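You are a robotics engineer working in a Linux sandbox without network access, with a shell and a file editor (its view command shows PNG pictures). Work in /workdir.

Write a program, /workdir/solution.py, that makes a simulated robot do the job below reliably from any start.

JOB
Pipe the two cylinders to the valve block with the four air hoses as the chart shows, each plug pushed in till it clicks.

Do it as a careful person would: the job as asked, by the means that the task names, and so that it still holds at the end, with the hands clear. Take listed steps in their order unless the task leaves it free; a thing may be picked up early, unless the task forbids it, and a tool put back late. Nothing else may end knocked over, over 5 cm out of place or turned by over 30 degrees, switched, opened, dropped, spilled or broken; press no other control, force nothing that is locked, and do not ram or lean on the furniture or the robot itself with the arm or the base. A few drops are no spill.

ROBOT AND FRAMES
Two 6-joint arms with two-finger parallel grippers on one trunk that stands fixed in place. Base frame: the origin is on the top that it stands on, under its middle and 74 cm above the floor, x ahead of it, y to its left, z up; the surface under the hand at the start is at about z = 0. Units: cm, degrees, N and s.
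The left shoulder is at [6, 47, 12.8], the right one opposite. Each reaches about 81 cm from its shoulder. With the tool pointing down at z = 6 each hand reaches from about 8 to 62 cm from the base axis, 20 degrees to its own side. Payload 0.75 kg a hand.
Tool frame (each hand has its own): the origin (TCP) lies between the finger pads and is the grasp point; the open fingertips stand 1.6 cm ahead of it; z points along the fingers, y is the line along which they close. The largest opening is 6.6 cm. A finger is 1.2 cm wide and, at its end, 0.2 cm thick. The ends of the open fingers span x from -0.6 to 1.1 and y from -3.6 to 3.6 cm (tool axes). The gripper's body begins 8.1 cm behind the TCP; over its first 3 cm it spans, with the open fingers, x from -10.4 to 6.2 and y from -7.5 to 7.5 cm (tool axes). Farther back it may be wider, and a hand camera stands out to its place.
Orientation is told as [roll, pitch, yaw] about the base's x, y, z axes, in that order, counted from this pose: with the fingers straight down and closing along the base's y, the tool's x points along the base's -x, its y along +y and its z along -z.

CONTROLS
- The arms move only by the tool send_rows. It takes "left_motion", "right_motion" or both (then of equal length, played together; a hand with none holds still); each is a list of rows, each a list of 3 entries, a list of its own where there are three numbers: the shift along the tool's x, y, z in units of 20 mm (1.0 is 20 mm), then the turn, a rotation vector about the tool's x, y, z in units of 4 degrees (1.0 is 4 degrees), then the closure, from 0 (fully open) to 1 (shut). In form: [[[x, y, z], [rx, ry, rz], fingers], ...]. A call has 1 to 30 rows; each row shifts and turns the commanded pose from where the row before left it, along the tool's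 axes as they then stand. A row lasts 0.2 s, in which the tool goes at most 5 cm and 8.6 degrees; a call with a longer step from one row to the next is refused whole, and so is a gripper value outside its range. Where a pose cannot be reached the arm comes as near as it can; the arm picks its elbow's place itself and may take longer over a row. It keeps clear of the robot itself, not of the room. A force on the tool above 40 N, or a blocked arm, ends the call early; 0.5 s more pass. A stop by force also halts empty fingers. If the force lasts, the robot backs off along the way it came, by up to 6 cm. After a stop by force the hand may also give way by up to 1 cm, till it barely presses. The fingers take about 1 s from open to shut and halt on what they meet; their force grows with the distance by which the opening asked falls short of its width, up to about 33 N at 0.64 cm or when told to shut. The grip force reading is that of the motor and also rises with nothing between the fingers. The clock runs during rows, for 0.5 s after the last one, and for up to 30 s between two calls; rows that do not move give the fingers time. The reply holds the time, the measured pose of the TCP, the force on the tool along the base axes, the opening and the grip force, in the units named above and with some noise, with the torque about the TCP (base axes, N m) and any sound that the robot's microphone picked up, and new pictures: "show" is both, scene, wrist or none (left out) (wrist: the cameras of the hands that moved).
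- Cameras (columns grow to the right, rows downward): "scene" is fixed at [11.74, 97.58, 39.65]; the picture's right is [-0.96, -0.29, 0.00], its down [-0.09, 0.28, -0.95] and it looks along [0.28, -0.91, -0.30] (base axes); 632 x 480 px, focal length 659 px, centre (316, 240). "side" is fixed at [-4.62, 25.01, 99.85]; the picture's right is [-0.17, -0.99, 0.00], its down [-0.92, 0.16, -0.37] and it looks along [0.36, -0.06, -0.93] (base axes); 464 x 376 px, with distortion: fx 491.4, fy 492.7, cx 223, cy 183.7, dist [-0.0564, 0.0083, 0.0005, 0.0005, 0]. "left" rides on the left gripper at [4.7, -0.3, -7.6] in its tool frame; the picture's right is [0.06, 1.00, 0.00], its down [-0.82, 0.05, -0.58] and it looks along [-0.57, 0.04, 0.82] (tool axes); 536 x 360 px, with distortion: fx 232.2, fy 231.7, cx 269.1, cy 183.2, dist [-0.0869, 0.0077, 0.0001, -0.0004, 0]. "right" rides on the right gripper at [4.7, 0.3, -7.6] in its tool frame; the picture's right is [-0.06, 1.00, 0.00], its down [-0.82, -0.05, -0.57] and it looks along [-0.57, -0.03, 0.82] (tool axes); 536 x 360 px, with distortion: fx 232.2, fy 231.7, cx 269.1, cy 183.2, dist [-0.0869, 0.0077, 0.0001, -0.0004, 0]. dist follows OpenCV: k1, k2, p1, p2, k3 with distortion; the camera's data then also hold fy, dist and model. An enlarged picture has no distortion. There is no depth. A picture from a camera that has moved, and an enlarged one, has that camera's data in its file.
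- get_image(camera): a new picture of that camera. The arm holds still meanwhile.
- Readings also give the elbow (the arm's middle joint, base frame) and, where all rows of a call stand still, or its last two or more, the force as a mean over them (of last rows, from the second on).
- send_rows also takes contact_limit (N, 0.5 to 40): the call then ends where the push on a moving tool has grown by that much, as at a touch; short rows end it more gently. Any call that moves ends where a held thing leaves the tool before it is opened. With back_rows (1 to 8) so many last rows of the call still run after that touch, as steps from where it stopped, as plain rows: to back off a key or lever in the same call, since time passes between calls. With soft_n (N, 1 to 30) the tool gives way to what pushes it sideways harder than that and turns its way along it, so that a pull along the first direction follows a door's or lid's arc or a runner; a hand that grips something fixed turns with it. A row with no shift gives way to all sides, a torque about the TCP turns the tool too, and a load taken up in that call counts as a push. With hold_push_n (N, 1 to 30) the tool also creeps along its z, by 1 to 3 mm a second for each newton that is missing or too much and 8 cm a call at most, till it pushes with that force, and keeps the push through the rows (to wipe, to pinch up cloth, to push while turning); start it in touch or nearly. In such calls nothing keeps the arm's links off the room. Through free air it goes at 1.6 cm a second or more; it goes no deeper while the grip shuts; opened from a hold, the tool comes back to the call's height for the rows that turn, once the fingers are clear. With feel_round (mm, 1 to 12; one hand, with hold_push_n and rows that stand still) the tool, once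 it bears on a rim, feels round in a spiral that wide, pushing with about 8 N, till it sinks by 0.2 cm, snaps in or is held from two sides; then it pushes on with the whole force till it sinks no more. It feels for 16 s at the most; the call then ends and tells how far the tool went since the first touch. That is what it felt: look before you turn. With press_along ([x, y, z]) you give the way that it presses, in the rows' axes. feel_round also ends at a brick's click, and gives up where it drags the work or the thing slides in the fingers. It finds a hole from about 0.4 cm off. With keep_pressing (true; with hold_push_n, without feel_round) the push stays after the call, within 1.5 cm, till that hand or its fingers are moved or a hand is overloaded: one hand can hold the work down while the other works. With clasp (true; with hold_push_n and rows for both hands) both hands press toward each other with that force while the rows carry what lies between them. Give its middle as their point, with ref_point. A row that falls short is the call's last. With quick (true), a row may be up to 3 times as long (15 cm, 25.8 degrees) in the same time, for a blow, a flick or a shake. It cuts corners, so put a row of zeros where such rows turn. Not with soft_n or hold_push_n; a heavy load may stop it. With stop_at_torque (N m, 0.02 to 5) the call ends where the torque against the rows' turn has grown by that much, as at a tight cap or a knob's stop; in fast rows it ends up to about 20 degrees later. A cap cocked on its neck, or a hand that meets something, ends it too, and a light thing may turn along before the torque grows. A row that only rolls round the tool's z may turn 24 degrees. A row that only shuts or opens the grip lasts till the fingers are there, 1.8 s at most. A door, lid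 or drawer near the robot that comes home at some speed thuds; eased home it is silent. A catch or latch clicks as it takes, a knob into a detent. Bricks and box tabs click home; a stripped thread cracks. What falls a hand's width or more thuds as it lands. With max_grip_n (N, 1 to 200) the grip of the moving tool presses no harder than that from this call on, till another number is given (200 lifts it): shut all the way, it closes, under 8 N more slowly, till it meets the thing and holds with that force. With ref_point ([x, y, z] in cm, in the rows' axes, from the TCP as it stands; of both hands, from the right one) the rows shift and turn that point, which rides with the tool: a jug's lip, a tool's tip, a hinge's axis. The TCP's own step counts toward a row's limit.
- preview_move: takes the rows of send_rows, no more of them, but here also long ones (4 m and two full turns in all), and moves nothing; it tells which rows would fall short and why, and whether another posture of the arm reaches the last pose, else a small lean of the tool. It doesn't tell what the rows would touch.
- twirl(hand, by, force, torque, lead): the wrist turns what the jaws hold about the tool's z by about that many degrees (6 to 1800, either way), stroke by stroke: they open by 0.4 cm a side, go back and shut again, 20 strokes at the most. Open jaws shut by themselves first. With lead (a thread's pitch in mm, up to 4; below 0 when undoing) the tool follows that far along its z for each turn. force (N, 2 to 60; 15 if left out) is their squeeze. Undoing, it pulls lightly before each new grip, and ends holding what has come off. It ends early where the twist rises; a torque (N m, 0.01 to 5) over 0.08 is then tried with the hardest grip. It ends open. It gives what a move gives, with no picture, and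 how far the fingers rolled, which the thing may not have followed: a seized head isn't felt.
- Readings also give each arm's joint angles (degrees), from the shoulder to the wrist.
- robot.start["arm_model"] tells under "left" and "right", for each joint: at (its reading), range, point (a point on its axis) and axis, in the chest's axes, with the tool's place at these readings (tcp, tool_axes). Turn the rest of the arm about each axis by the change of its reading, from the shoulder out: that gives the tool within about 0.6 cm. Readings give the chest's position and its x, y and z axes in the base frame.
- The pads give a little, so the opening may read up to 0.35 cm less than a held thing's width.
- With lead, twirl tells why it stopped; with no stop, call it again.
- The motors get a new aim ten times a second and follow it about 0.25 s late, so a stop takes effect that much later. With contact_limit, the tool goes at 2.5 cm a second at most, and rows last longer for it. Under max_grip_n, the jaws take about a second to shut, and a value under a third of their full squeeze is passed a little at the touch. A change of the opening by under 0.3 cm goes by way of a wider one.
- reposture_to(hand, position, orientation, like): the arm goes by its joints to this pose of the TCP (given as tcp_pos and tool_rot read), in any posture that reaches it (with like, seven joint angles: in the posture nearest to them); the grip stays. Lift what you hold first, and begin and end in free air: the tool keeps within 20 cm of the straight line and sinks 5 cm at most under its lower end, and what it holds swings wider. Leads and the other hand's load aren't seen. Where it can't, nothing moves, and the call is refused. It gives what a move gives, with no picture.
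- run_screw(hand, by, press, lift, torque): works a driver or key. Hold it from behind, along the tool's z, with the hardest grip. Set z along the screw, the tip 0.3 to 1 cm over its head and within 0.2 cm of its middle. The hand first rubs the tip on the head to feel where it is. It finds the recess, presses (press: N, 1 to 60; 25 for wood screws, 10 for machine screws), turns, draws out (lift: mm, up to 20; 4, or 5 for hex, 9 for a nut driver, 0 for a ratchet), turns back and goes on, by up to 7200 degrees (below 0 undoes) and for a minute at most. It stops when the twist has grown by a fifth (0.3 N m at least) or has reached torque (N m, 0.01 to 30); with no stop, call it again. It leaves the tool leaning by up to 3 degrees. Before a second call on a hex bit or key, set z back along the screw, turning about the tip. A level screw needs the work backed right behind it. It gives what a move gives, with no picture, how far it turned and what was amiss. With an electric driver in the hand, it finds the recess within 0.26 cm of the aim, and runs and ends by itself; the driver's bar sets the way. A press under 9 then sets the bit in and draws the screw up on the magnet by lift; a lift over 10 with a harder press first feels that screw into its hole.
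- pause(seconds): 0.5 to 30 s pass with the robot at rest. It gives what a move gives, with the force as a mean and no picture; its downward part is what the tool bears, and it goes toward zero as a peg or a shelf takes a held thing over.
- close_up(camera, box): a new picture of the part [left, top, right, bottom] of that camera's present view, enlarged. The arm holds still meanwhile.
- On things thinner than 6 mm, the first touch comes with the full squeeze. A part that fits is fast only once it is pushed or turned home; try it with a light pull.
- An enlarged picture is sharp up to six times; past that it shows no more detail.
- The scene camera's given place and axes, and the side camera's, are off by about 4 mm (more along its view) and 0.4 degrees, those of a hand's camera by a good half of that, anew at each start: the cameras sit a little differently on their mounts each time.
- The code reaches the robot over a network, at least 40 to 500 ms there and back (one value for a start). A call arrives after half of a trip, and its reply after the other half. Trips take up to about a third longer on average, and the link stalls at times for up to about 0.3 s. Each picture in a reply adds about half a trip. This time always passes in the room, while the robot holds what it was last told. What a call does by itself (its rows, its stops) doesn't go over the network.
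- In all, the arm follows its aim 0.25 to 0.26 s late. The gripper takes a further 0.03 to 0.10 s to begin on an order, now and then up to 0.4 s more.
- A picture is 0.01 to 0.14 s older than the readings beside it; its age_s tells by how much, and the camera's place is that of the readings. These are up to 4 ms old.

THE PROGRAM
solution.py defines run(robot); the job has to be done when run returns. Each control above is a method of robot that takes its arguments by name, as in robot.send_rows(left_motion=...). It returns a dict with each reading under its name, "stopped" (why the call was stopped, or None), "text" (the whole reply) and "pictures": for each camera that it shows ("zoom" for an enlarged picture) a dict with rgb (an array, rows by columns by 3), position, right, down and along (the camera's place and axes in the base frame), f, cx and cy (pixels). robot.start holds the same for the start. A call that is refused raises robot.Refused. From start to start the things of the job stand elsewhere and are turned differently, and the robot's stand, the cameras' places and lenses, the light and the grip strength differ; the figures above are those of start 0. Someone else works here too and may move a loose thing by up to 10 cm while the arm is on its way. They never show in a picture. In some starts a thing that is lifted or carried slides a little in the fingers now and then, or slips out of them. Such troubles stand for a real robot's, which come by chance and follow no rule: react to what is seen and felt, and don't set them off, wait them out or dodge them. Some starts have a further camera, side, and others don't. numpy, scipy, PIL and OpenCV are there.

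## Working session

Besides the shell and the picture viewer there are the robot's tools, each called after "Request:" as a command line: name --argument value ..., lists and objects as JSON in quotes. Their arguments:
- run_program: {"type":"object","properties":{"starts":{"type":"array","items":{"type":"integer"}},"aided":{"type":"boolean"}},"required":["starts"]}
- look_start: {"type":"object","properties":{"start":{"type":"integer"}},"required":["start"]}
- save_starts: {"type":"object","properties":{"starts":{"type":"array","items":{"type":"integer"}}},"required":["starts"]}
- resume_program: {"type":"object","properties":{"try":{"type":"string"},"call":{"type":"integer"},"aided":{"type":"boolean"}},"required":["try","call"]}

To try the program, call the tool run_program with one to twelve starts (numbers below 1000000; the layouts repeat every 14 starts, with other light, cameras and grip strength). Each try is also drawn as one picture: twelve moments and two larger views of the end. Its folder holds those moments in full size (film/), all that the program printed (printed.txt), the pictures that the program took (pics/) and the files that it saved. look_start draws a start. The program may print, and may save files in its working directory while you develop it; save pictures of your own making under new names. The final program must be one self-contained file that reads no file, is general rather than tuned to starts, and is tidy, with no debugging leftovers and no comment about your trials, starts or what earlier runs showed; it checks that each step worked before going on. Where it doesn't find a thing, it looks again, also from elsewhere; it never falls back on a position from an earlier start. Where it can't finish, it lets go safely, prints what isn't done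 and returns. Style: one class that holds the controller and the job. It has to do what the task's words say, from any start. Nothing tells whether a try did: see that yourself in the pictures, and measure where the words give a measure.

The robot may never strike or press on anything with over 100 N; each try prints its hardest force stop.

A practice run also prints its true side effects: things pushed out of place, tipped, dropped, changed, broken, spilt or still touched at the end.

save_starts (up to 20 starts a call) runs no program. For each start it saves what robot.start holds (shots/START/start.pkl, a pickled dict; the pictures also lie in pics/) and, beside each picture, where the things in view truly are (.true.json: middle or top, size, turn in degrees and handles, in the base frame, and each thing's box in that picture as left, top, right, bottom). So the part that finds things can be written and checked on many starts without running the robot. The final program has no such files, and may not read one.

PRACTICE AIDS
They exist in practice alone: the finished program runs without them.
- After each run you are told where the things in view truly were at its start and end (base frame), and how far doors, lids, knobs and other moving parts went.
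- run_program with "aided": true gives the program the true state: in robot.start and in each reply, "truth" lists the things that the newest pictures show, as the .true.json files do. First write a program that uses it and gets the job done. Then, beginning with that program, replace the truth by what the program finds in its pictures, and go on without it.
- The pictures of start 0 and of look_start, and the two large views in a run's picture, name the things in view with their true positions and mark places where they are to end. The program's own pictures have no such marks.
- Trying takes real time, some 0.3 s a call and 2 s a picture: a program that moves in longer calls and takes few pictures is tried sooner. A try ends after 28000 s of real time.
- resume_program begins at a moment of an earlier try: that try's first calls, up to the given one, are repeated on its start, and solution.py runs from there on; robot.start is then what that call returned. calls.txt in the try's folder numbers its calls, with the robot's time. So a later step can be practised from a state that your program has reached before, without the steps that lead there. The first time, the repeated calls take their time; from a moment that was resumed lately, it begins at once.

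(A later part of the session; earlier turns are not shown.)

View /workdir/v/a.png

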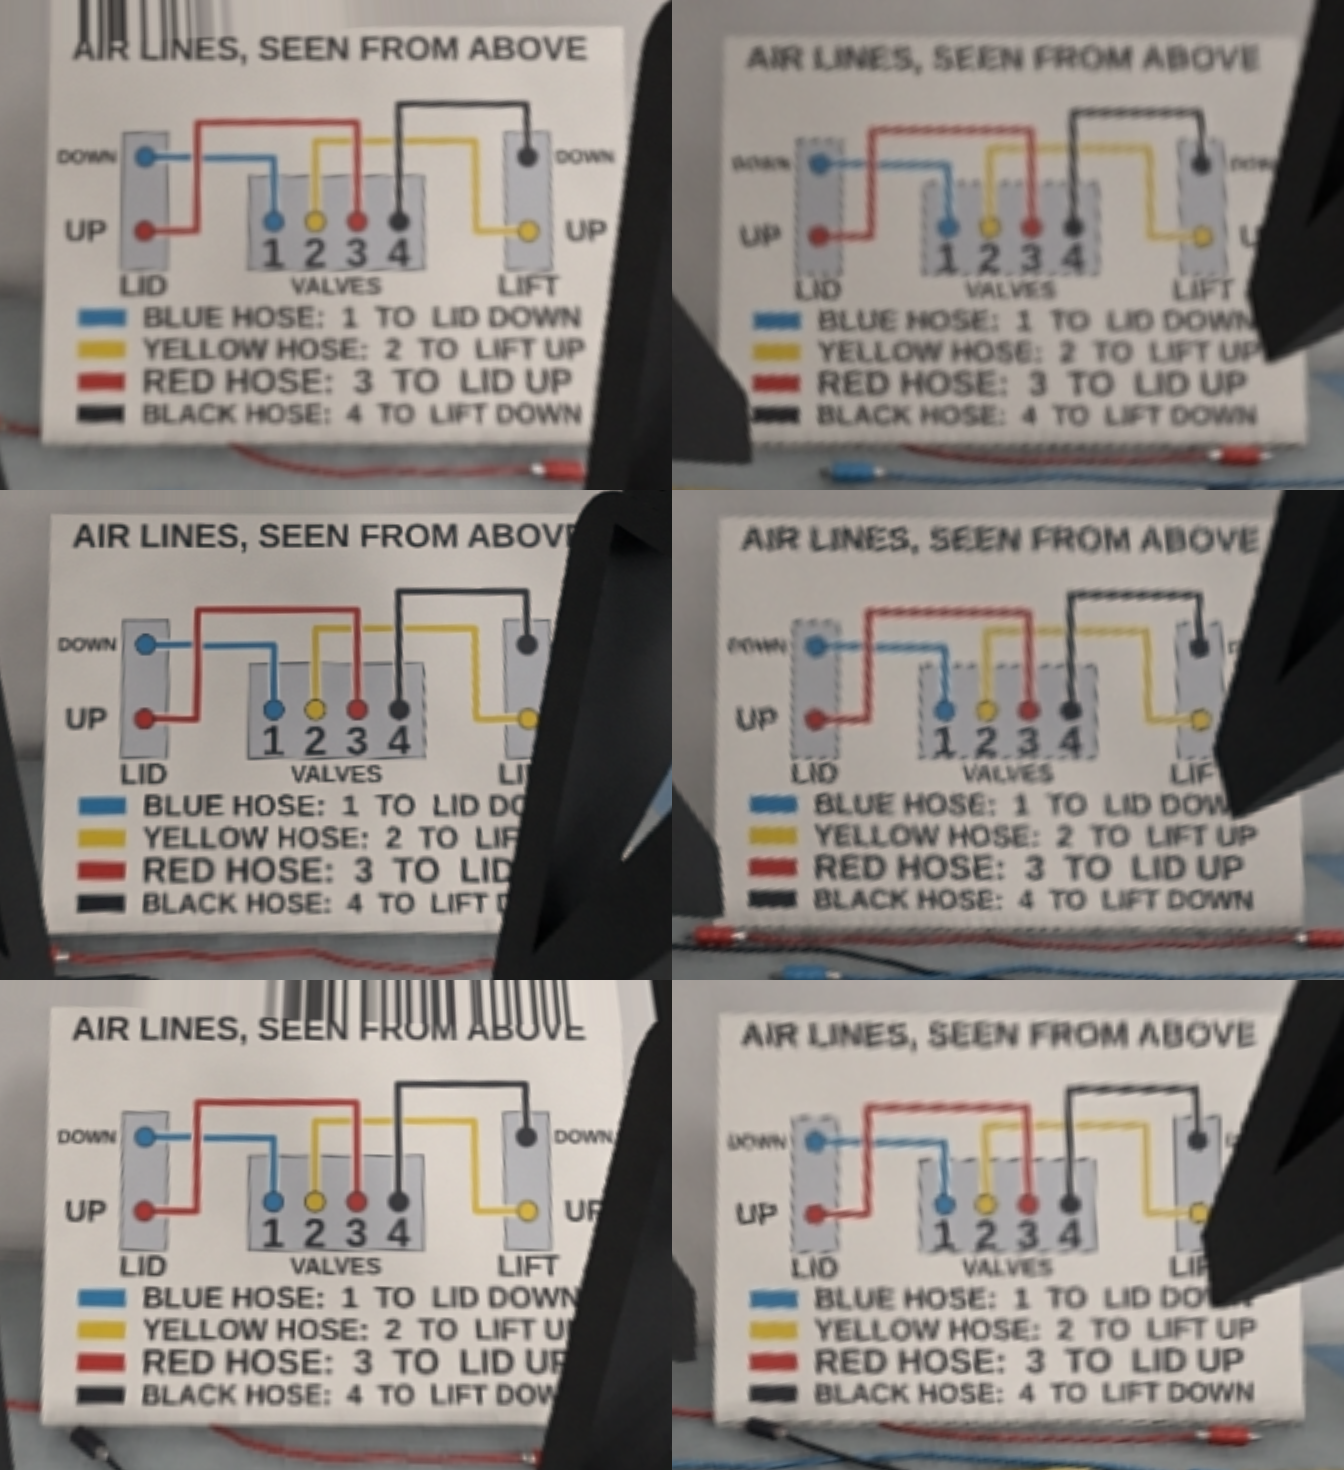

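```bash
cd /workdir; ls dev; wc -l dev/*.py
```

```text
__pycache__
a.py
aid2.py
aided.py
arm.py
ba0.py
cal.pkl
calrun.py
ctl.py
design.py
fake.py
fric.py
lib.py
mont.py
off.py
p1_geo.py
p2_see.py
p3_arm.py
plan.py
ring0.py
servo0.py
show.py
t_held.py
t_tip.py
tag.py
vw.py
    8 dev/a.py
  111 dev/aid2.py
   66 dev/aided.py
  295 dev/arm.py
   40 dev/ba0.py
   30 dev/calrun.py
   94 dev/ctl.py
   43 dev/design.py
   33 dev/fake.py
   35 dev/fric.py
   45 dev/lib.py
    9 dev/mont.py
   22 dev/off.py
  161 dev/p1_geo.py
  232 dev/p2_see.py
  263 dev/p3_arm.py
   79 dev/plan.py
   62 dev/ring0.py
   22 dev/servo0.py
   11 dev/show.py
   13 dev/t_held.py
    7 dev/t_tip.py
   17 dev/tag.py
   16 dev/vw.py
 1714 total
```

```bash
cd /workdir/dev; cat p1_geo.py
```

```text
from types import SimpleNamespace

import cv2
import numpy as np
from scipy import ndimage
from scipy.optimize import least_squares
from scipy.spatial.transform import Rotation

UP = np.array([0.0, 0.0, 1.0])
COLOURS = ('black', 'blue', 'red', 'yellow')

# The plate, in its own frame: the origin lies on the table under the middle of the valve row.
PORTS = {'1': (0, 5.4), '2': (0, 1.8), '3': (0, -1.8), '4': (0, -5.4),
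         'LID DOWN': (5.6, 16.5), 'LID UP': (-0.8, 16.5),
         'LIFT DOWN': (5.6, -16.5), 'LIFT UP': (-0.8, -16.5)}
PORT_TOP = 4.6
FITTINGS = np.array(
    [[-5.3, 9.7, -23, 23, 0, 0.8], [-2.8, 6.3, -7.6, 7.6, 0, 3.8], [3, 6.2, -6.6, 6.6, 0, 5],
     [2.4, 3.6, -9.8, 9.8, 1.6, 2.8]]
    + [box for y in (-16.5, 16.5) for box in ([-4, 7.6, y - 1.6, y + 1.6, 0, 3.9],
                                              [7.6, 10.2, y - 0.6, y + 0.6, 1.6, 2.8])]
    + [[x - 0.9, x + 0.9, y - 0.9, y + 0.9, 0, PORT_TOP] for x, y in PORTS.values()])

# Turned parts as (place along the axis, radius). A plug's axis runs from its middle to its pin.
BARREL = ((1.2, 0.55), (1.1, 0.645), (-1.2, 0.645), (-1.4, 0.5))
PIN = ((2.2, 0.17), (2.0, 0.285), (1.2, 0.285))
FERRULE = ((-1.4, 0.4), (-2.2, 0.3))
COLLAR = ((0, 0.8), (-0.08, 0.88), (-0.35, 0.88))
MOUTH = ((0, 0.38),)
PLUG_RADIUS, PLUG_HALF, PIN_LENGTH = 0.65, 2.2, 1.0

CHART_EDGE, CHART_HALF_WIDTH, CHART_LENGTH, CHART_LEAN = 25.2, 21.0, 29.7, 27

# The left arm.
SHOULDER = np.array([6.0, 47.0, 12.8])
UPPER_ARM, FOREARM, HAND, ELBOW_OFFSET = 30.585, 30.0, 19.97, 11.227
JOINT_LOW = np.array([-175, -104, 2, -175, -105, -175.0])
JOINT_HIGH = np.array([175, 70, 178, 175, 126, 175.0])
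JOINT_PLAY = np.array([0.1, 0.5, 0.27, 0, 0, 0])
FLANGE = np.array([[0, 0, 1.0], [0, 1, 0], [-1, 0, 0]])
FINGERS_DOWN = np.diag([-1.0, 1.0, -1.0])
FULL_OPENING = 6.6
GRIP_ANGLE = 60
GRIP_AHEAD = 1.2
FINGERTIPS = np.array([[0.88, -3.3, 1.6], [0.88, 3.3, 1.6]])
FINGER_SECTIONS = ((1.6, -0.6, 0.9, 0, 0.2), (0.4, -0.8, 1.2, 0, 0.8), (-1, -1.1, 1.5, 0.1, 1.4),
                   (-2.5, -1.4, 1.9, 0.3, 2), (-4, -1.8, 2.3, 0.5, 2.4), (-5.5, -2, 2.6, 0.7, 2.6),
                   (-7, -1.5, 1.5, 0.8, 2.6))
HAND_BOXES = (((-2.2, 2.4), (-7.5, 7.5), (-10.8, -8.1), (3, 9, 2)), ((4, 6.2), (-1.2, 1.2), (-9.6, -7.5), (2, 2, 2)),
              ((-10.4, -4), (-2.3, 2.3), (-12.5, -8.6), (4, 3, 2)), ((-2.7, 2.7), (-3, 3), (-21, -13), (2, 2, 3)))

# Places of the tool on the plate, with its yaw, tilt and roll, from which the ports calibrate the arm.
CALIBRATION_POSES = ((3, 9, 20, 10, -10, 30), (3, -6, 20, 0, 0, 20), (3, 1, 20, 5, -5, -25),
                     (5, 4, 22, -45, -10, -25), (-5, 9, 23, -30, 30, 20), (-12, 10, 29, -40, 30, 25))


# Geometry

def unit(v):
    return np.asarray(v, float) / np.linalg.norm(v)


def turn(axis, degrees=1.0):
    return Rotation.from_rotvec(np.asarray(axis, float) * np.radians(degrees)).as_matrix()


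def spin(axis, degrees):
    """Rotation about base axis 0, 1 or 2."""
    c, s = np.cos(np.radians(degrees)), np.sin(np.radians(degrees))
    i, j = (axis + 1) % 3, (axis + 2) % 3
    m = np.eye(3)
    m[i, i], m[i, j], m[j, i], m[j, j] = c, -s, s, c
    return m


def turn_between(a, b):
    """Rotation vector in degrees, about the axes of a, that turns a into b."""
    return Rotation.from_matrix(a.T @ b).as_rotvec(degrees=True)


def angle_between(a, b):
    return np.degrees(np.arccos(np.clip(unit(a) @ unit(b), -1, 1)))


def level(degrees):
    return spin(2, degrees)[:, 0]


def heading_of(v):
    return np.degrees(np.arctan2(v[1], v[0]))


def frame_of(along, across):
    across = unit(across - along * (across @ along))
    return np.array([along, across, np.cross(along, across)]).T


def grip_axes(along, across, angle=GRIP_ANGLE):
    """Tool axes that hold a plug pointing along, with the jaws closing across it."""
    return frame_of(along, across) @ spin(1, 90 - angle)


def tool_axes(yaw, tilt, roll=0):
    """Fingers that lean by tilt from straight down toward the heading yaw."""
    return spin(2, yaw) @ spin(1, -tilt) @ spin(0, roll) @ FINGERS_DOWN


def poses_between(start, end, step):
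    twist = turn_between(start[1], end[1])
    count = int(np.ceil(max(1, np.linalg.norm(end[0] - start[0]) / step, np.linalg.norm(twist) / 6)))
    return [(start[0] + (end[0] - start[0]) * t, start[1] @ turn(twist, t)) for t in np.arange(1, count + 1) / count]


def lattice(x, y, z, counts):
    spans = [np.linspace(*span, n) for span, n in zip((x, y, z), counts)]
    return np.array(np.meshgrid(*spans)).reshape(3, -1).T


def finger_points(opening):
    """The corners of the two fingers, in the tool's frame."""
    return np.array([[[x, side * (opening / 2 + y), z] for z, x0, x1, y0, y1 in FINGER_SECTIONS
                      for x in (x0, x1) for y in (y0, y1)] for side in (-1, 1)])


def forward(q):
    base = spin(2, -q[0])
    elbow = SHOULDER + (base @ spin(1, q[1] + ELBOW_OFFSET))[:, 2] * UPPER_ARM
    fore = base @ spin(1, q[1] + q[2] - 90)
    axes = fore @ spin(0, -q[3]) @ spin(1, q[4]) @ spin(0, -q[5]) @ FLANGE
    return elbow + fore[:, 0] * FOREARM + axes[:, 2] * HAND, axes


def inverse(place, axes):
    """Joint angles for a pose, with the wrist bent forward."""
    wrist = place - axes[:, 2] * HAND - SHOULDER
    far = np.clip(np.linalg.norm(wrist), 1, UPPER_ARM + FOREARM - 1e-3)
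    swing = heading_of(wrist)
    rise = 90 - angle_between(wrist, UP)
    upper = np.degrees(np.arccos((UPPER_ARM ** 2 + far ** 2 - FOREARM ** 2) / (2 * UPPER_ARM * far)))
    lower = np.degrees(np.arccos((FOREARM ** 2 + far ** 2 - UPPER_ARM ** 2) / (2 * FOREARM * far)))
    lift = 90 - rise - upper - ELBOW_OFFSET
    m = (spin(2, swing) @ spin(1, lower - rise)).T @ axes @ FLANGE.T
    return np.array([-swing, lift, lower - rise + 90 - lift, -np.degrees(np.arctan2(m[1, 0], -m[2, 0])),
                     np.degrees(np.arccos(np.clip(m[0, 0], -1, 1))), -np.degrees(np.arctan2(m[0, 1], m[0, 2]))])


def carry_wrist(q, place, point=np.zeros(3)):
    """The first three joints that bring a point of the tool to place while the wrist's joints stay as in q."""
    def where(angles):
        tcp, axes = forward(angles)
        return tcp + axes @ point

    q = q.copy()
    for _ in range(12):
        here = where(q)
        miss = place - here
        if miss @ miss < 1e-5:
            break
        slope = np.array([(where(q + d) - here) * 10 for d in np.eye(6)[:3] / 10]).T
        q[:3] += np.clip(np.linalg.solve(slope.T @ slope + 1e-4 * np.eye(3), slope.T @ miss), -10, 10)
    return q
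```

```bash
cd /workdir/dev; cat p2_see.py
```

```text
from p1_geo import *


# Pictures. A view holds a white-balanced picture, its lens, and the camera's place and axes.

def camera_pose(picture):
    u, _, v = np.linalg.svd(np.array([picture['right'], picture['down'], picture['along']]).T)
    return np.array(picture['position'], float), u @ v


def bent(view, flat):
    k1, k2 = view.bend[:2]
    square = np.minimum((flat ** 2).sum(-1, keepdims=True), 4)
    return flat * (1 + square * (k1 + square * k2))


def project(view, points):
    local = (points - view.place) @ view.axes
    return bent(view, local[..., :2] / np.maximum(local[..., 2:], 0.1)) * view.focal + view.middle


def sight(view, pixels):
    """Directions in which the pixels look."""
    flat = seen = (pixels - view.middle) / view.focal
    for _ in range(12):
        flat = flat + seen - bent(view, flat)
    rays = np.concatenate([flat, np.ones_like(flat[..., :1])], -1) @ view.axes.T
    return rays / np.linalg.norm(rays, axis=-1, keepdims=True)


def on_plane(view, pixels, point, normal=UP):
    rays = sight(view, pixels)
    return view.place + rays * ((point - view.place) @ normal / (rays @ normal))[..., None]


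def sample(image, pixels):
    """The image's values at a two-dimensional array of pixels."""
    return cv2.remap(image, pixels.astype(np.float32), None, cv2.INTER_LINEAR, borderMode=cv2.BORDER_REPLICATE)


def in_picture(view, pixels, margin=0):
    return ((pixels >= margin) & (pixels <= np.array(view.rgb.shape[1::-1]) - 1 - margin)).all(-1)


def grey_gains(rgb):
    """The factors that take the colour cast out of a picture of mostly grey things."""
    logs = np.log(rgb[::2, ::2].reshape(-1, 3) + 2.0)
    logs = logs[(logs.mean(1) > np.log(55)) & (logs.max(1) < np.log(250))]
    casts = logs - logs.mean(1, keepdims=True)
    cast = np.median(casts, 0)
    for _ in range(3):
        off = np.linalg.norm(casts - cast, axis=1)
        cast = casts[off <= np.percentile(off, 60)].mean(0)
    return np.exp(-cast).astype(np.float32)


def tint(rgb, colour):
    """How much each pixel has of a colour: as a level that mixes linearly, and as a likeness from 0 to 1."""
    r, g, b = np.moveaxis(rgb, -1, 0)
    if colour == 'black':
        bright = rgb.max(-1)
        return -bright, np.clip(1.9 - bright / (0.42 * np.percentile(bright, 75) + 5), 0, 1)
    amount, purity, full = {'red': (r - (g + b) / 2, r - np.maximum(g, b) - abs(g - b), 0.3),
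                            'yellow': ((r + g) / 2 - b, np.minimum(r, g) - b - abs(r - g) / 2, 0.35),
                            'blue': (b - r, np.minimum(b - r, 2 * (g - r)), 0.4)}[colour]
    return amount, np.clip(purity / (rgb.max(-1) + 8) / full * 1.3 - 0.3, 0, 1)


def outline(view, place_points, part, spacing=3.0):
    """Points on the silhouette of a turned part, in its own frame, with their outward normals in the picture."""
    angles = np.linspace(0, 2 * np.pi, 48, endpoint=False)
    points = np.vstack([np.c_[np.full(48, s), r * np.cos(angles), r * np.sin(angles)] for s, r in part])
    pixels = project(view, place_points(points))
    hull = cv2.convexHull(pixels.astype(np.float32), returnPoints=False).ravel()
    hull = np.r_[hull, hull[0]]
    sides = np.diff(pixels[hull], axis=0)
    lengths = np.linalg.norm(sides, axis=1) + 1e-9
    ends = np.r_[0, np.cumsum(lengths)]
    stops = np.linspace(0, ends[-1], int(np.clip(ends[-1] / spacing, 12, 300)), endpoint=False)
    side = np.searchsorted(ends, stops, 'right') - 1
    share = ((stops - ends[side]) / lengths[side])[:, None]
    normals = sides[side, ::-1] * [1, -1] / lengths[side, None]
    return points[hull[side]] * (1 - share) + points[hull[side + 1]] * share, normals, pixels[hull]


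def outside(pixels, hulls, margin=2.0):
    return np.array([all(cv2.pointPolygonTest(hull.astype(np.float32), tuple(map(float, pixel)), True) < -margin
                         for hull in hulls) for pixel in pixels], bool)


def find_edges(amount, likeness, pixels, normals, reach, sign):
    """How far along each normal the best edge lies, and its strength. The tinted side is inside for sign 1,
    outside for sign -1; for sign 0 any edge counts."""
    steps = np.arange(-reach - 3, reach + 3.1, 0.5)
    across = pixels[:, None] + normals[:, None] * steps[:, None]
    aside = normals[:, None, ::-1] * [1, -1]
    levels, likes = (sum(sample(image, across + aside * k) for k in (-1, 0, 1)) / 3 for image in (amount, likeness))
    fall = levels[:, 3:-7] - levels[:, 7:-3]
    change = np.clip((likes[:, :-10] - likes[:, 10:]) * sign, 0, 1) if sign else np.ones_like(fall)
    fall = np.maximum(fall * sign, 0) if sign else abs(fall)
    rows = np.arange(len(pixels))
    peaks = (fall[:, 1:-1] >= fall[:, :-2]) & (fall[:, 1:-1] >= fall[:, 2:])
    best = 1 + (peaks * (np.sqrt(fall) * change)[:, 1:-1] / (1 + (steps[6:-6] / reach) ** 2)).argmax(1)
    before, at, after = (fall[rows, best + k] for k in (-1, 0, 1))
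    fine = np.clip((after - before) / (2 * np.maximum(2 * at - before - after, 1e-3)), -1, 1)
    strength = np.minimum(at / 12, 1) * np.minimum(change[rows, best] * 2, 1) * peaks[rows, best - 1]
    return steps[5 + best] + fine / 2, strength


def fit_parts(view, colour, parts, centre, frame, spread, start=np.zeros(5), reaches=(8, 5, 3, 2), hidden=()):
    """Fits turned parts, given as (profile, sign of the edge, weight), to the picture's edges. The five
    unknowns are shifts along the frame's axes and tilts about its last two; spread is how far each may be off."""
    amount, likeness = tint(view.rgb, colour)
    grey = view.rgb.mean(-1)

    def placed(x, points):
        return centre + (x[:3] + points @ turn([0, x[3], x[4]]).T) @ frame.T

    x = np.array(start, float)
    for reach in reaches:
        found, covers = [], list(hidden)
        for profile, sign, weight in parts:
            points, normals, hull = outline(view, lambda p: placed(x, p), profile)
            pixels = project(view, placed(x, points))
            offsets, strength = find_edges(amount if sign else grey, likeness, pixels, normals, reach, sign)
            shown = in_picture(view, pixels, 4) & outside(pixels, hidden if sign else covers)
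            found.append((points, normals, pixels + normals * offsets[:, None], strength * shown * weight))
            covers.append(hull)
        points, normals, edges, weights = (np.concatenate(column) for column in zip(*found))

        def misses(x):
            return ((project(view, placed(x, points)) - edges) * normals).sum(1)

        for _ in range(4):
            miss = misses(x)
            trust = np.sqrt(weights / (1 + (miss / (0.25 * reach)) ** 2)) / 0.9
            pull = 1 / spread / np.sqrt(1 + (x / spread / 2) ** 2)
            slopes = np.array([(misses(x + d) - miss) * 1e3 for d in np.eye(5) / 1e3]).T
            x = x - np.linalg.lstsq(np.vstack([slopes * trust[:, None], np.diag(pull)]),
                                    np.r_[miss * trust, x * pull], rcond=None)[0]
    agree = (weights * (abs(misses(x)) < 1.2))[:len(found[0][0])]
    return SimpleNamespace(centre=placed(x, np.zeros(3)), along=frame @ turn([0, x[3], x[4]])[:, 0],
                           support=agree.mean(), hulls=covers[len(hidden):], dbg=(edges, weights, misses(x)))


def best_start(view, colour, profile, centre, frame, trials, margin=3.0):
    """Of the trial poses, given as for fit_parts, the one whose silhouette best encloses the colour."""
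    likeness = cv2.GaussianBlur(tint(view.rgb, colour)[1], (0, 0), margin / 2)
    points, normals, _ = outline(view, lambda p: centre + p @ frame.T, profile, 2 * margin)
    turns = Rotation.from_rotvec(trials[:, 2:] * [0, 1, 1], degrees=True).as_matrix()
    pixels = project(view, centre + (trials[:, None, :3] + points @ turns.transpose(0, 2, 1)) @ frame.T)
    scores = (sample(likeness, pixels - normals * margin) - sample(likeness, pixels + normals * margin)).mean(1)
    return trials[scores.argmax()]


def trial_poses(*spans):
    return np.array(np.meshgrid(*spans)).reshape(5, -1).T.astype(float)


def fit_held_plug(view, colour, centre, along):
    """The plug between the fingers. The view, the expected pose and the result are in the tool's frame."""
    frame = frame_of(along, np.eye(3)[1])
    trials = trial_poses(np.arange(-1.6, 1.61, 0.08), (-0.08, 0, 0.08), np.arange(-0.9, 0.91, 0.3), (-20, 0, 20), 0)
    start = best_start(view, colour, BARREL, centre, frame, trials)
    return fit_parts(view, colour, ((BARREL, 1, 1), (FERRULE, 0, 0.5), (PIN, 0, 0.5)), centre, frame,
                     np.array([1, 0.1, 0.5, 5, 2]), start * [1, 1, 1, 0.5, 1])


def fit_port(view, top, doubt, hidden=()):
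    """The middle of the port that is expected at top."""
    frame = frame_of(UP, np.cross(UP, top - view.place))
    span = np.linspace(-doubt, doubt, int(doubt * 20) + 1)
    start = best_start(view, 'blue', COLLAR, top, frame, trial_poses(span, span, 0, 0, 0))
    return fit_parts(view, 'blue', ((COLLAR, 1, 1), (MOUTH, -1, 1)), top, frame,
                     np.array([0.3, 0.5, 0.5, 0.3, 0.3]), start, hidden=hidden)


def find_fingertips(brightest, expected):
    """The outer corners of the two open fingers, in a picture that holds each pixel's brightest value."""
    corners = []
    for (u, v), inward in zip(expected, (1, -1)):
        offsets = np.stack(np.meshgrid(np.arange(-22, 22, 0.25), np.arange(-22, 22, 0.25)), -1)
        patch = sample(brightest, offsets + [u, v])
        dark = patch < (np.percentile(patch, 8) + np.percentile(patch, 60)) / 2
        labels = ndimage.label(ndimage.binary_opening(dark, iterations=2))[0]
        finger = offsets[labels == np.bincount(labels[labels > 0]).argmax()]
        corners.append(finger[(finger @ [0.54 * inward, -0.84]).argmax()] + [u, v])
    return np.array(corners)


def find_rings(view):
    """Pixels of the holes in all blue rings."""
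    r, b = view.rgb[..., 0], view.rgb[..., 2]
    blue = cv2.GaussianBlur((b - r) / (b + r + 30), (0, 0), 0.6)
    holes = []
    for threshold in (0.2, 0.27, 0.14):
        labels = ndimage.label(blue > threshold)[0]
        for number, box in enumerate(ndimage.find_objects(labels), 1):
            ring = labels[box] == number
            disc = ndimage.binary_fill_holes(ring)
            if not 35 < disc.sum() < 3000 or not 0 < (disc & ~ring).sum() < 0.35 * disc.sum():
                continue
            pixels = np.argwhere(disc)
            short, long = 2 * np.sqrt(np.linalg.eigvalsh(np.cov(pixels.T)))
            depth = np.maximum(0.9 * np.median(blue[box][ring]) - blue[box], 1e-6)
            hole = np.array(ndimage.center_of_mass(depth * (ndimage.binary_dilation(disc & ~ring) & disc)))
            round_enough = short > 0.4 * long and disc.sum() > 0.9 * np.pi * short * long
            centred = np.linalg.norm(hole - pixels.mean(0)) < 0.45 * long
            hole = hole[::-1] + [box[1].start, box[0].start]
            if round_enough and centred and all(np.linalg.norm(hole - other) > 3 for other in holes):
                holes.append(hole)
    return np.array(holes).reshape(-1, 2)


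def match_pattern(seen, model, most_turn, most_shift, tolerance):
    """Pairs (model index, seen index) for the similarity that lays most model points on seen ones."""
    seen, model = seen[:, 0] + 1j * seen[:, 1], model[:, 0] + 1j * model[:, 1]
    best, pairs = 0, []
    for a, b in zip(*np.triu_indices(len(model), 1)):
        for i, j in zip(*np.nonzero(~np.eye(len(seen), dtype=bool))):
            scale = (seen[j] - seen[i]) / (model[b] - model[a])
            shift = abs(seen[i] - model[a])
            if abs(np.log(abs(scale) + 1e-9)) > 0.25 or abs(np.angle(scale, deg=True)) > most_turn or shift > most_shift:
                continue
            gaps = abs((seen[i] + (model - model[a]) * scale)[:, None] - seen)
            allowed = tolerance + 0.08 * np.minimum(abs(model - model[a]), abs(model - model[b]))
            score = np.maximum(1 - (gaps.min(1) / allowed) ** 2, 0).sum() - 0.3 * shift / most_shift
            if score > best:
                best = score
                pairs = [(k, n) for k, n in enumerate(gaps.argmin(1))
                         if gaps[k, n] < allowed[k] and gaps[:, n].argmin() == k]
    return pairs
```

```bash
cd /workdir/dev; cat p3_arm.py
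```

```text
from p2_see import *


class Arm:
    """Drives the left arm and does the job. Poses are true ones: the readings corrected by the calibration."""

    def __init__(self, robot):
        self.robot = robot
        self.now = robot.start
        self.closure = 0.0
        self.play = np.zeros(6)
        self.body = np.vstack([lattice(*box) for box in HAND_BOXES])
        picture = robot.start['pictures']['left']
        self.gains = grey_gains(picture['rgb'])
        place, axes = self.reading('left')
        camera_place, camera_axes = camera_pose(picture)
        self.told_mount = axes.T @ (camera_place - place), axes.T @ camera_axes
        self.sightings = []
        self.fingertips = None
        self.adopt(np.r_[np.zeros(11), 23, 15, 0])
        self.chart_place, self.chart_axes = self.on_plate(CHART_EDGE, 0), self.plate_axes
        self.seated = {}

    def note(self, *words):
        pass

    # Moving

    def call(self, name, **arguments):
        reply = getattr(self.robot, name)(**arguments)
        if 'left_tcp_pos' in reply:
            self.now = reply
        return reply

    def reading(self, hand):
        axes = Rotation.from_euler('xyz', self.now[hand + '_tool_rot'], degrees=True).as_matrix()
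        return np.array(self.now[hand + '_tcp_pos']), axes @ FINGERS_DOWN

    def joints(self):
        return inverse(*self.reading('left')) + self.offsets

    def pose(self):
        return forward(self.joints())

    def force(self):
        return np.array(self.now['left_ft_force'])

    def posture(self, place, axes):
        """The joint angles for a pose, or None where it is not within easy reach."""
        q = inverse(place, axes)
        read = q - self.offsets
        wrist = place - axes[:, 2] * HAND - SHOULDER
        easy = ((read > JOINT_LOW + 4).all() and (read < JOINT_HIGH - 3).all() and read[2] > 24 and read[4] > 18
                and np.hypot(*wrist[:2]) > 12)
        return q if easy else None

    def send(self, hand, poses, closure, **options):
        place, axes = self.reading(hand)
        rows = []
        for next_place, next_axes in poses:
            rows.append([(axes.T @ (next_place - place) / 2).tolist(),
                         (turn_between(axes, next_axes) / 4).tolist(), closure])
            place, axes = next_place, next_axes
        for first in range(0, len(rows), 30):
            reply = self.call('send_rows', **{hand + '_motion': rows[first:first + 30]}, **options)
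            if reply['stopped']:
                self.play[:] = 0
                raise RuntimeError(reply['stopped'])
        return reply

    def follow(self, postures, **options):
        """Runs through postures. A joint that turns back is first led across the play of its friction."""
        start = last = self.joints()
        play_before, aims = self.play, []
        for q in postures:
            self.play = np.where(abs(q - last) > 0.03, np.sign(q - last) * JOINT_PLAY, self.play)
            aims.append(forward(q - self.offsets + self.play - play_before))
            last = q
        reply = self.send('left', aims, self.closure, **options)
        if len(aims) == 1:
            self.play = np.clip(self.play + last - self.joints(), -JOINT_PLAY, JOINT_PLAY)
        return reply

    def line(self, place, axes=None, step=3.0, **options):
        start = self.pose()
        poses = poses_between(start, (place, start[1] if axes is None else axes), step)
        return self.follow([inverse(*pose) for pose in poses], **options)

    def shift(self, by, **options):
        return self.line(self.pose()[0] + by, **options)

    def grip(self, opening):
        self.closure = 1 - opening / FULL_OPENING
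        return self.follow([self.joints()])

    def where(self, point):
        place, axes = self.pose()
        return place + axes @ point

    def nudge(self, point, by):
        """A small move of a point of the tool. The wrist, whose joints stick and slip, is left as it is."""
        return self.follow([carry_wrist(self.joints(), self.where(point) + by, point)])

    def creep(self, point, place, within=0.06, tries=6):
        for _ in range(tries):
            miss = place - self.where(point)
            if np.hypot(*miss[:2]) < within and abs(miss[2]) < 2 * within:
                break
            self.nudge(point, miss * min(1, 1.5 / np.linalg.norm(miss)))

    def leg(self, start, end, arches):
        """Postures between two others: the wrist's joints turn evenly, the TCP runs straight or in an arch."""
        first, last = forward(start)[0], forward(end)[0]
        best = None
        for arch in arches:
            postures = [carry_wrist(start + (end - start) * t,
                                    first + (last - first) * t + UP * arch * min(1, 4 * t, 4 - 4 * t))
                        for t in np.linspace(0, 1, 21)[1:]]
            free = min(min(self.room(*forward(q), 3)) for q in postures[1:-2])
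            if not ((postures - self.offsets > JOINT_LOW) & (postures - self.offsets < JOINT_HIGH)).all():
                free -= 10
            if best is None or free > best[0] + 0.3:
                best = free, postures
            if free > 2:
                break
        if best[0] < 2: self.note('leg', round(best[0], 1), end.round())
        return best[1]

    def travel(self, *goals, arches=(0, 4, 8, 14), step=3.0):
        path = [self.joints()]
        for goal in goals:
            end = self.posture(*goal)
            if end is None:
                raise RuntimeError('a pose on the way is out of reach')
            path += self.leg(path[-1], end, arches)
        postures, last = [], forward(path[0])
        for a, b in zip(path, path[1:]):
            for t in np.arange(1, 13) / 12:
                q = a + (b - a) * t
                pose = forward(q)
                if np.linalg.norm(pose[0] - last[0]) > step or np.linalg.norm(turn_between(last[1], pose[1])) > 6:
                    postures.append(q)
                    last = pose
        return self.follow(postures + [path[-1]])

    # Room to move

    def on_plate(self, x, y, z=0.0):
        return self.origin + self.plate_axes @ [x, y, z]

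    def over_plate(self, x, y, z, yaw, tilt, roll=0):
        return self.on_plate(x, y, z), self.plate_axes @ tool_axes(yaw, tilt, roll)

    def port(self, name):
        return self.on_plate(*PORTS[name], PORT_TOP)

    def clearance(self, points):
        """Distance of each point from the fittings, the chart and the robot's own post and base."""
        local = (points - self.origin) @ self.plate_axes
        boxes = np.vstack([FITTINGS] + [[x - 0.7, x + 0.7, y - 0.7, y + 0.7, PORT_TOP, 9]
                                        for x, y in (PORTS[name] for name in self.seated)])
        out = np.maximum(boxes[:, 0::2] - local[:, None], local[:, None] - boxes[:, 1::2])
        fittings = (np.linalg.norm(np.maximum(out, 0), axis=2) + np.minimum(out.max(2), 0)).min(1)
        board = (points - self.chart_place) @ self.chart_axes @ spin(1, CHART_LEAN)
        chart = np.maximum.reduce([-board[:, 0], abs(board[:, 1]) - CHART_HALF_WIDTH, board[:, 2] - CHART_LENGTH])
        post = np.hypot(points[:, 0], points[:, 1]) - 6
        base = np.hypot(*(points - SHOULDER)[:, :2].T) - np.where(points[:, 2] < 10, 11, 7)
        return np.minimum.reduce([fittings, chart, post, base])

    def room(self, place, axes, opening):
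        body = place + self.body @ axes.T
        fingers = place + finger_points(opening).reshape(-1, 3) @ axes.T
        return min(self.clearance(body).min(), body[:, 2].min()), self.clearance(fingers).min()

    # Looking and calibrating

    def look(self, at=None, times=1.0):
        """A view of the hand's camera, enlarged round a place where one is given."""
        if at is None:
            picture = self.call('get_image', camera='left')['pictures']['left']
        else:
            whole = self.placed(self.view_of(self.robot.start['pictures']['left']), self.joints() - self.offsets)
            size = np.array(whole.rgb.shape[1::-1])
            half = size / times / 2
            middle = np.clip(project(whole, at), half, size - half)
            box = [int(edge) for edge in (*(middle - half), *(middle + half))]
            picture = self.call('close_up', camera='left', box=box)['pictures']['zoom']
        return self.view_of(picture)

    def view_of(self, picture):
        place, axes = camera_pose(picture)
        axes = axes @ self.told_mount[1].T
        view = SimpleNamespace(rgb=picture['rgb'] * self.gains, bend=picture.get('dist', (0, 0)),
                               focal=np.array([picture['f'], picture.get('fy', picture['f'])]),
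                               middle=np.array([picture['cx'], picture['cy']]))
        return self.placed(view, inverse(place - axes @ self.told_mount[0], axes))

    def placed(self, view, read):
        place, axes = forward(read + self.offsets)
        return SimpleNamespace(**{**vars(view), 'read': read, 'tool': (place, axes),
                                  'place': place + axes @ self.mount[0], 'axes': axes @ self.mount[1]})

    def in_hand(self, view):
        return SimpleNamespace(**{**vars(view), 'place': self.mount[0], 'axes': self.mount[1]})

    def adopt(self, x):
        """Takes a calibration: five joint offsets, the camera's shift and turn, the plate's place and yaw."""
        self.calibration = x
        self.offsets = np.r_[0, x[:5]]
        self.mount = self.told_mount[0] + x[5:8], turn(x[8:11]) @ self.told_mount[1]
        self.origin, self.plate_axes = np.r_[x[11:13], 0], spin(2, x[13])

    def calibrate(self):
        """Fits the calibration to all sightings and returns their typical miss in pixels."""
        spread = np.r_[0.7, 0.7, 4, 4, 4, [0.25] * 3, [0.3] * 3, 1e3, 1e3, 1e3]

        def misses(x):
            self.adopt(x)
            parts = [project(self.placed(view, view.read), np.array([self.port(name) for name in names])) - pixels
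                     for view, names, pixels in self.sightings]
            if self.fingertips is not None:
                parts.append((project(self.in_hand(self.sightings[0][0]), FINGERTIPS) - self.fingertips) / 2)
            return np.concatenate(parts).ravel()

        fit = least_squares(lambda x: np.r_[misses(x) / 0.4, x / spread], self.calibration, loss='soft_l1', f_scale=2)
        return np.percentile(abs(misses(fit.x)), 75)

    def sight_ports(self, view):
        """Names the rings in a view and calibrates with them."""
        first = not self.sightings
        pixels = find_rings(view)
        seen = on_plane(view, pixels, UP * PORT_TOP)
        pairs = match_pattern(seen, np.array([self.port(name) for name in PORTS]), *((60, 30) if first else (15, 6)), 0.5)
        if len(pairs) < (6 if first else 5):
            return False
        self.sightings.append((view, [list(PORTS)[k] for k, _ in pairs], pixels[[n for _, n in pairs]]))
        miss = self.calibrate()
        self.note('ports', len(pairs), round(miss, 2), self.calibration)
        return True

    def find_plate(self):
        self.closure = 0.0
        for x, y in ((22, 17), (28, 17), (17, 20), (24, 27), (26, 7), (34, 17)):
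            self.travel((np.array([x, y, 30.0]), FINGERS_DOWN))
            view = self.look()
            self.gains = self.gains * grey_gains(view.rgb)
            if self.sight_ports(self.look()):
                break
        else:
            raise RuntimeError('the plate was not found')
        self.chart_place, self.chart_axes = self.on_plate(CHART_EDGE, 0), self.plate_axes
        brightest = view.rgb.max(-1)
        for spot in CALIBRATION_POSES:
            if self.posture(*self.over_plate(*spot)) is not None:
                self.travel(self.over_plate(*spot), step=3.5)
                view = self.look()
                self.sight_ports(view)
                brightest = np.maximum(brightest, view.rgb.max(-1))
        self.fingertips = find_fingertips(brightest, project(self.in_hand(view), FINGERTIPS))
        miss = self.calibrate()
        self.note('calibrated', len(self.sightings), round(miss, 2), self.calibration)
        if len(self.sightings) < 4 or miss > 1.5:
            raise RuntimeError('the arm could not be calibrated on the ports')
```

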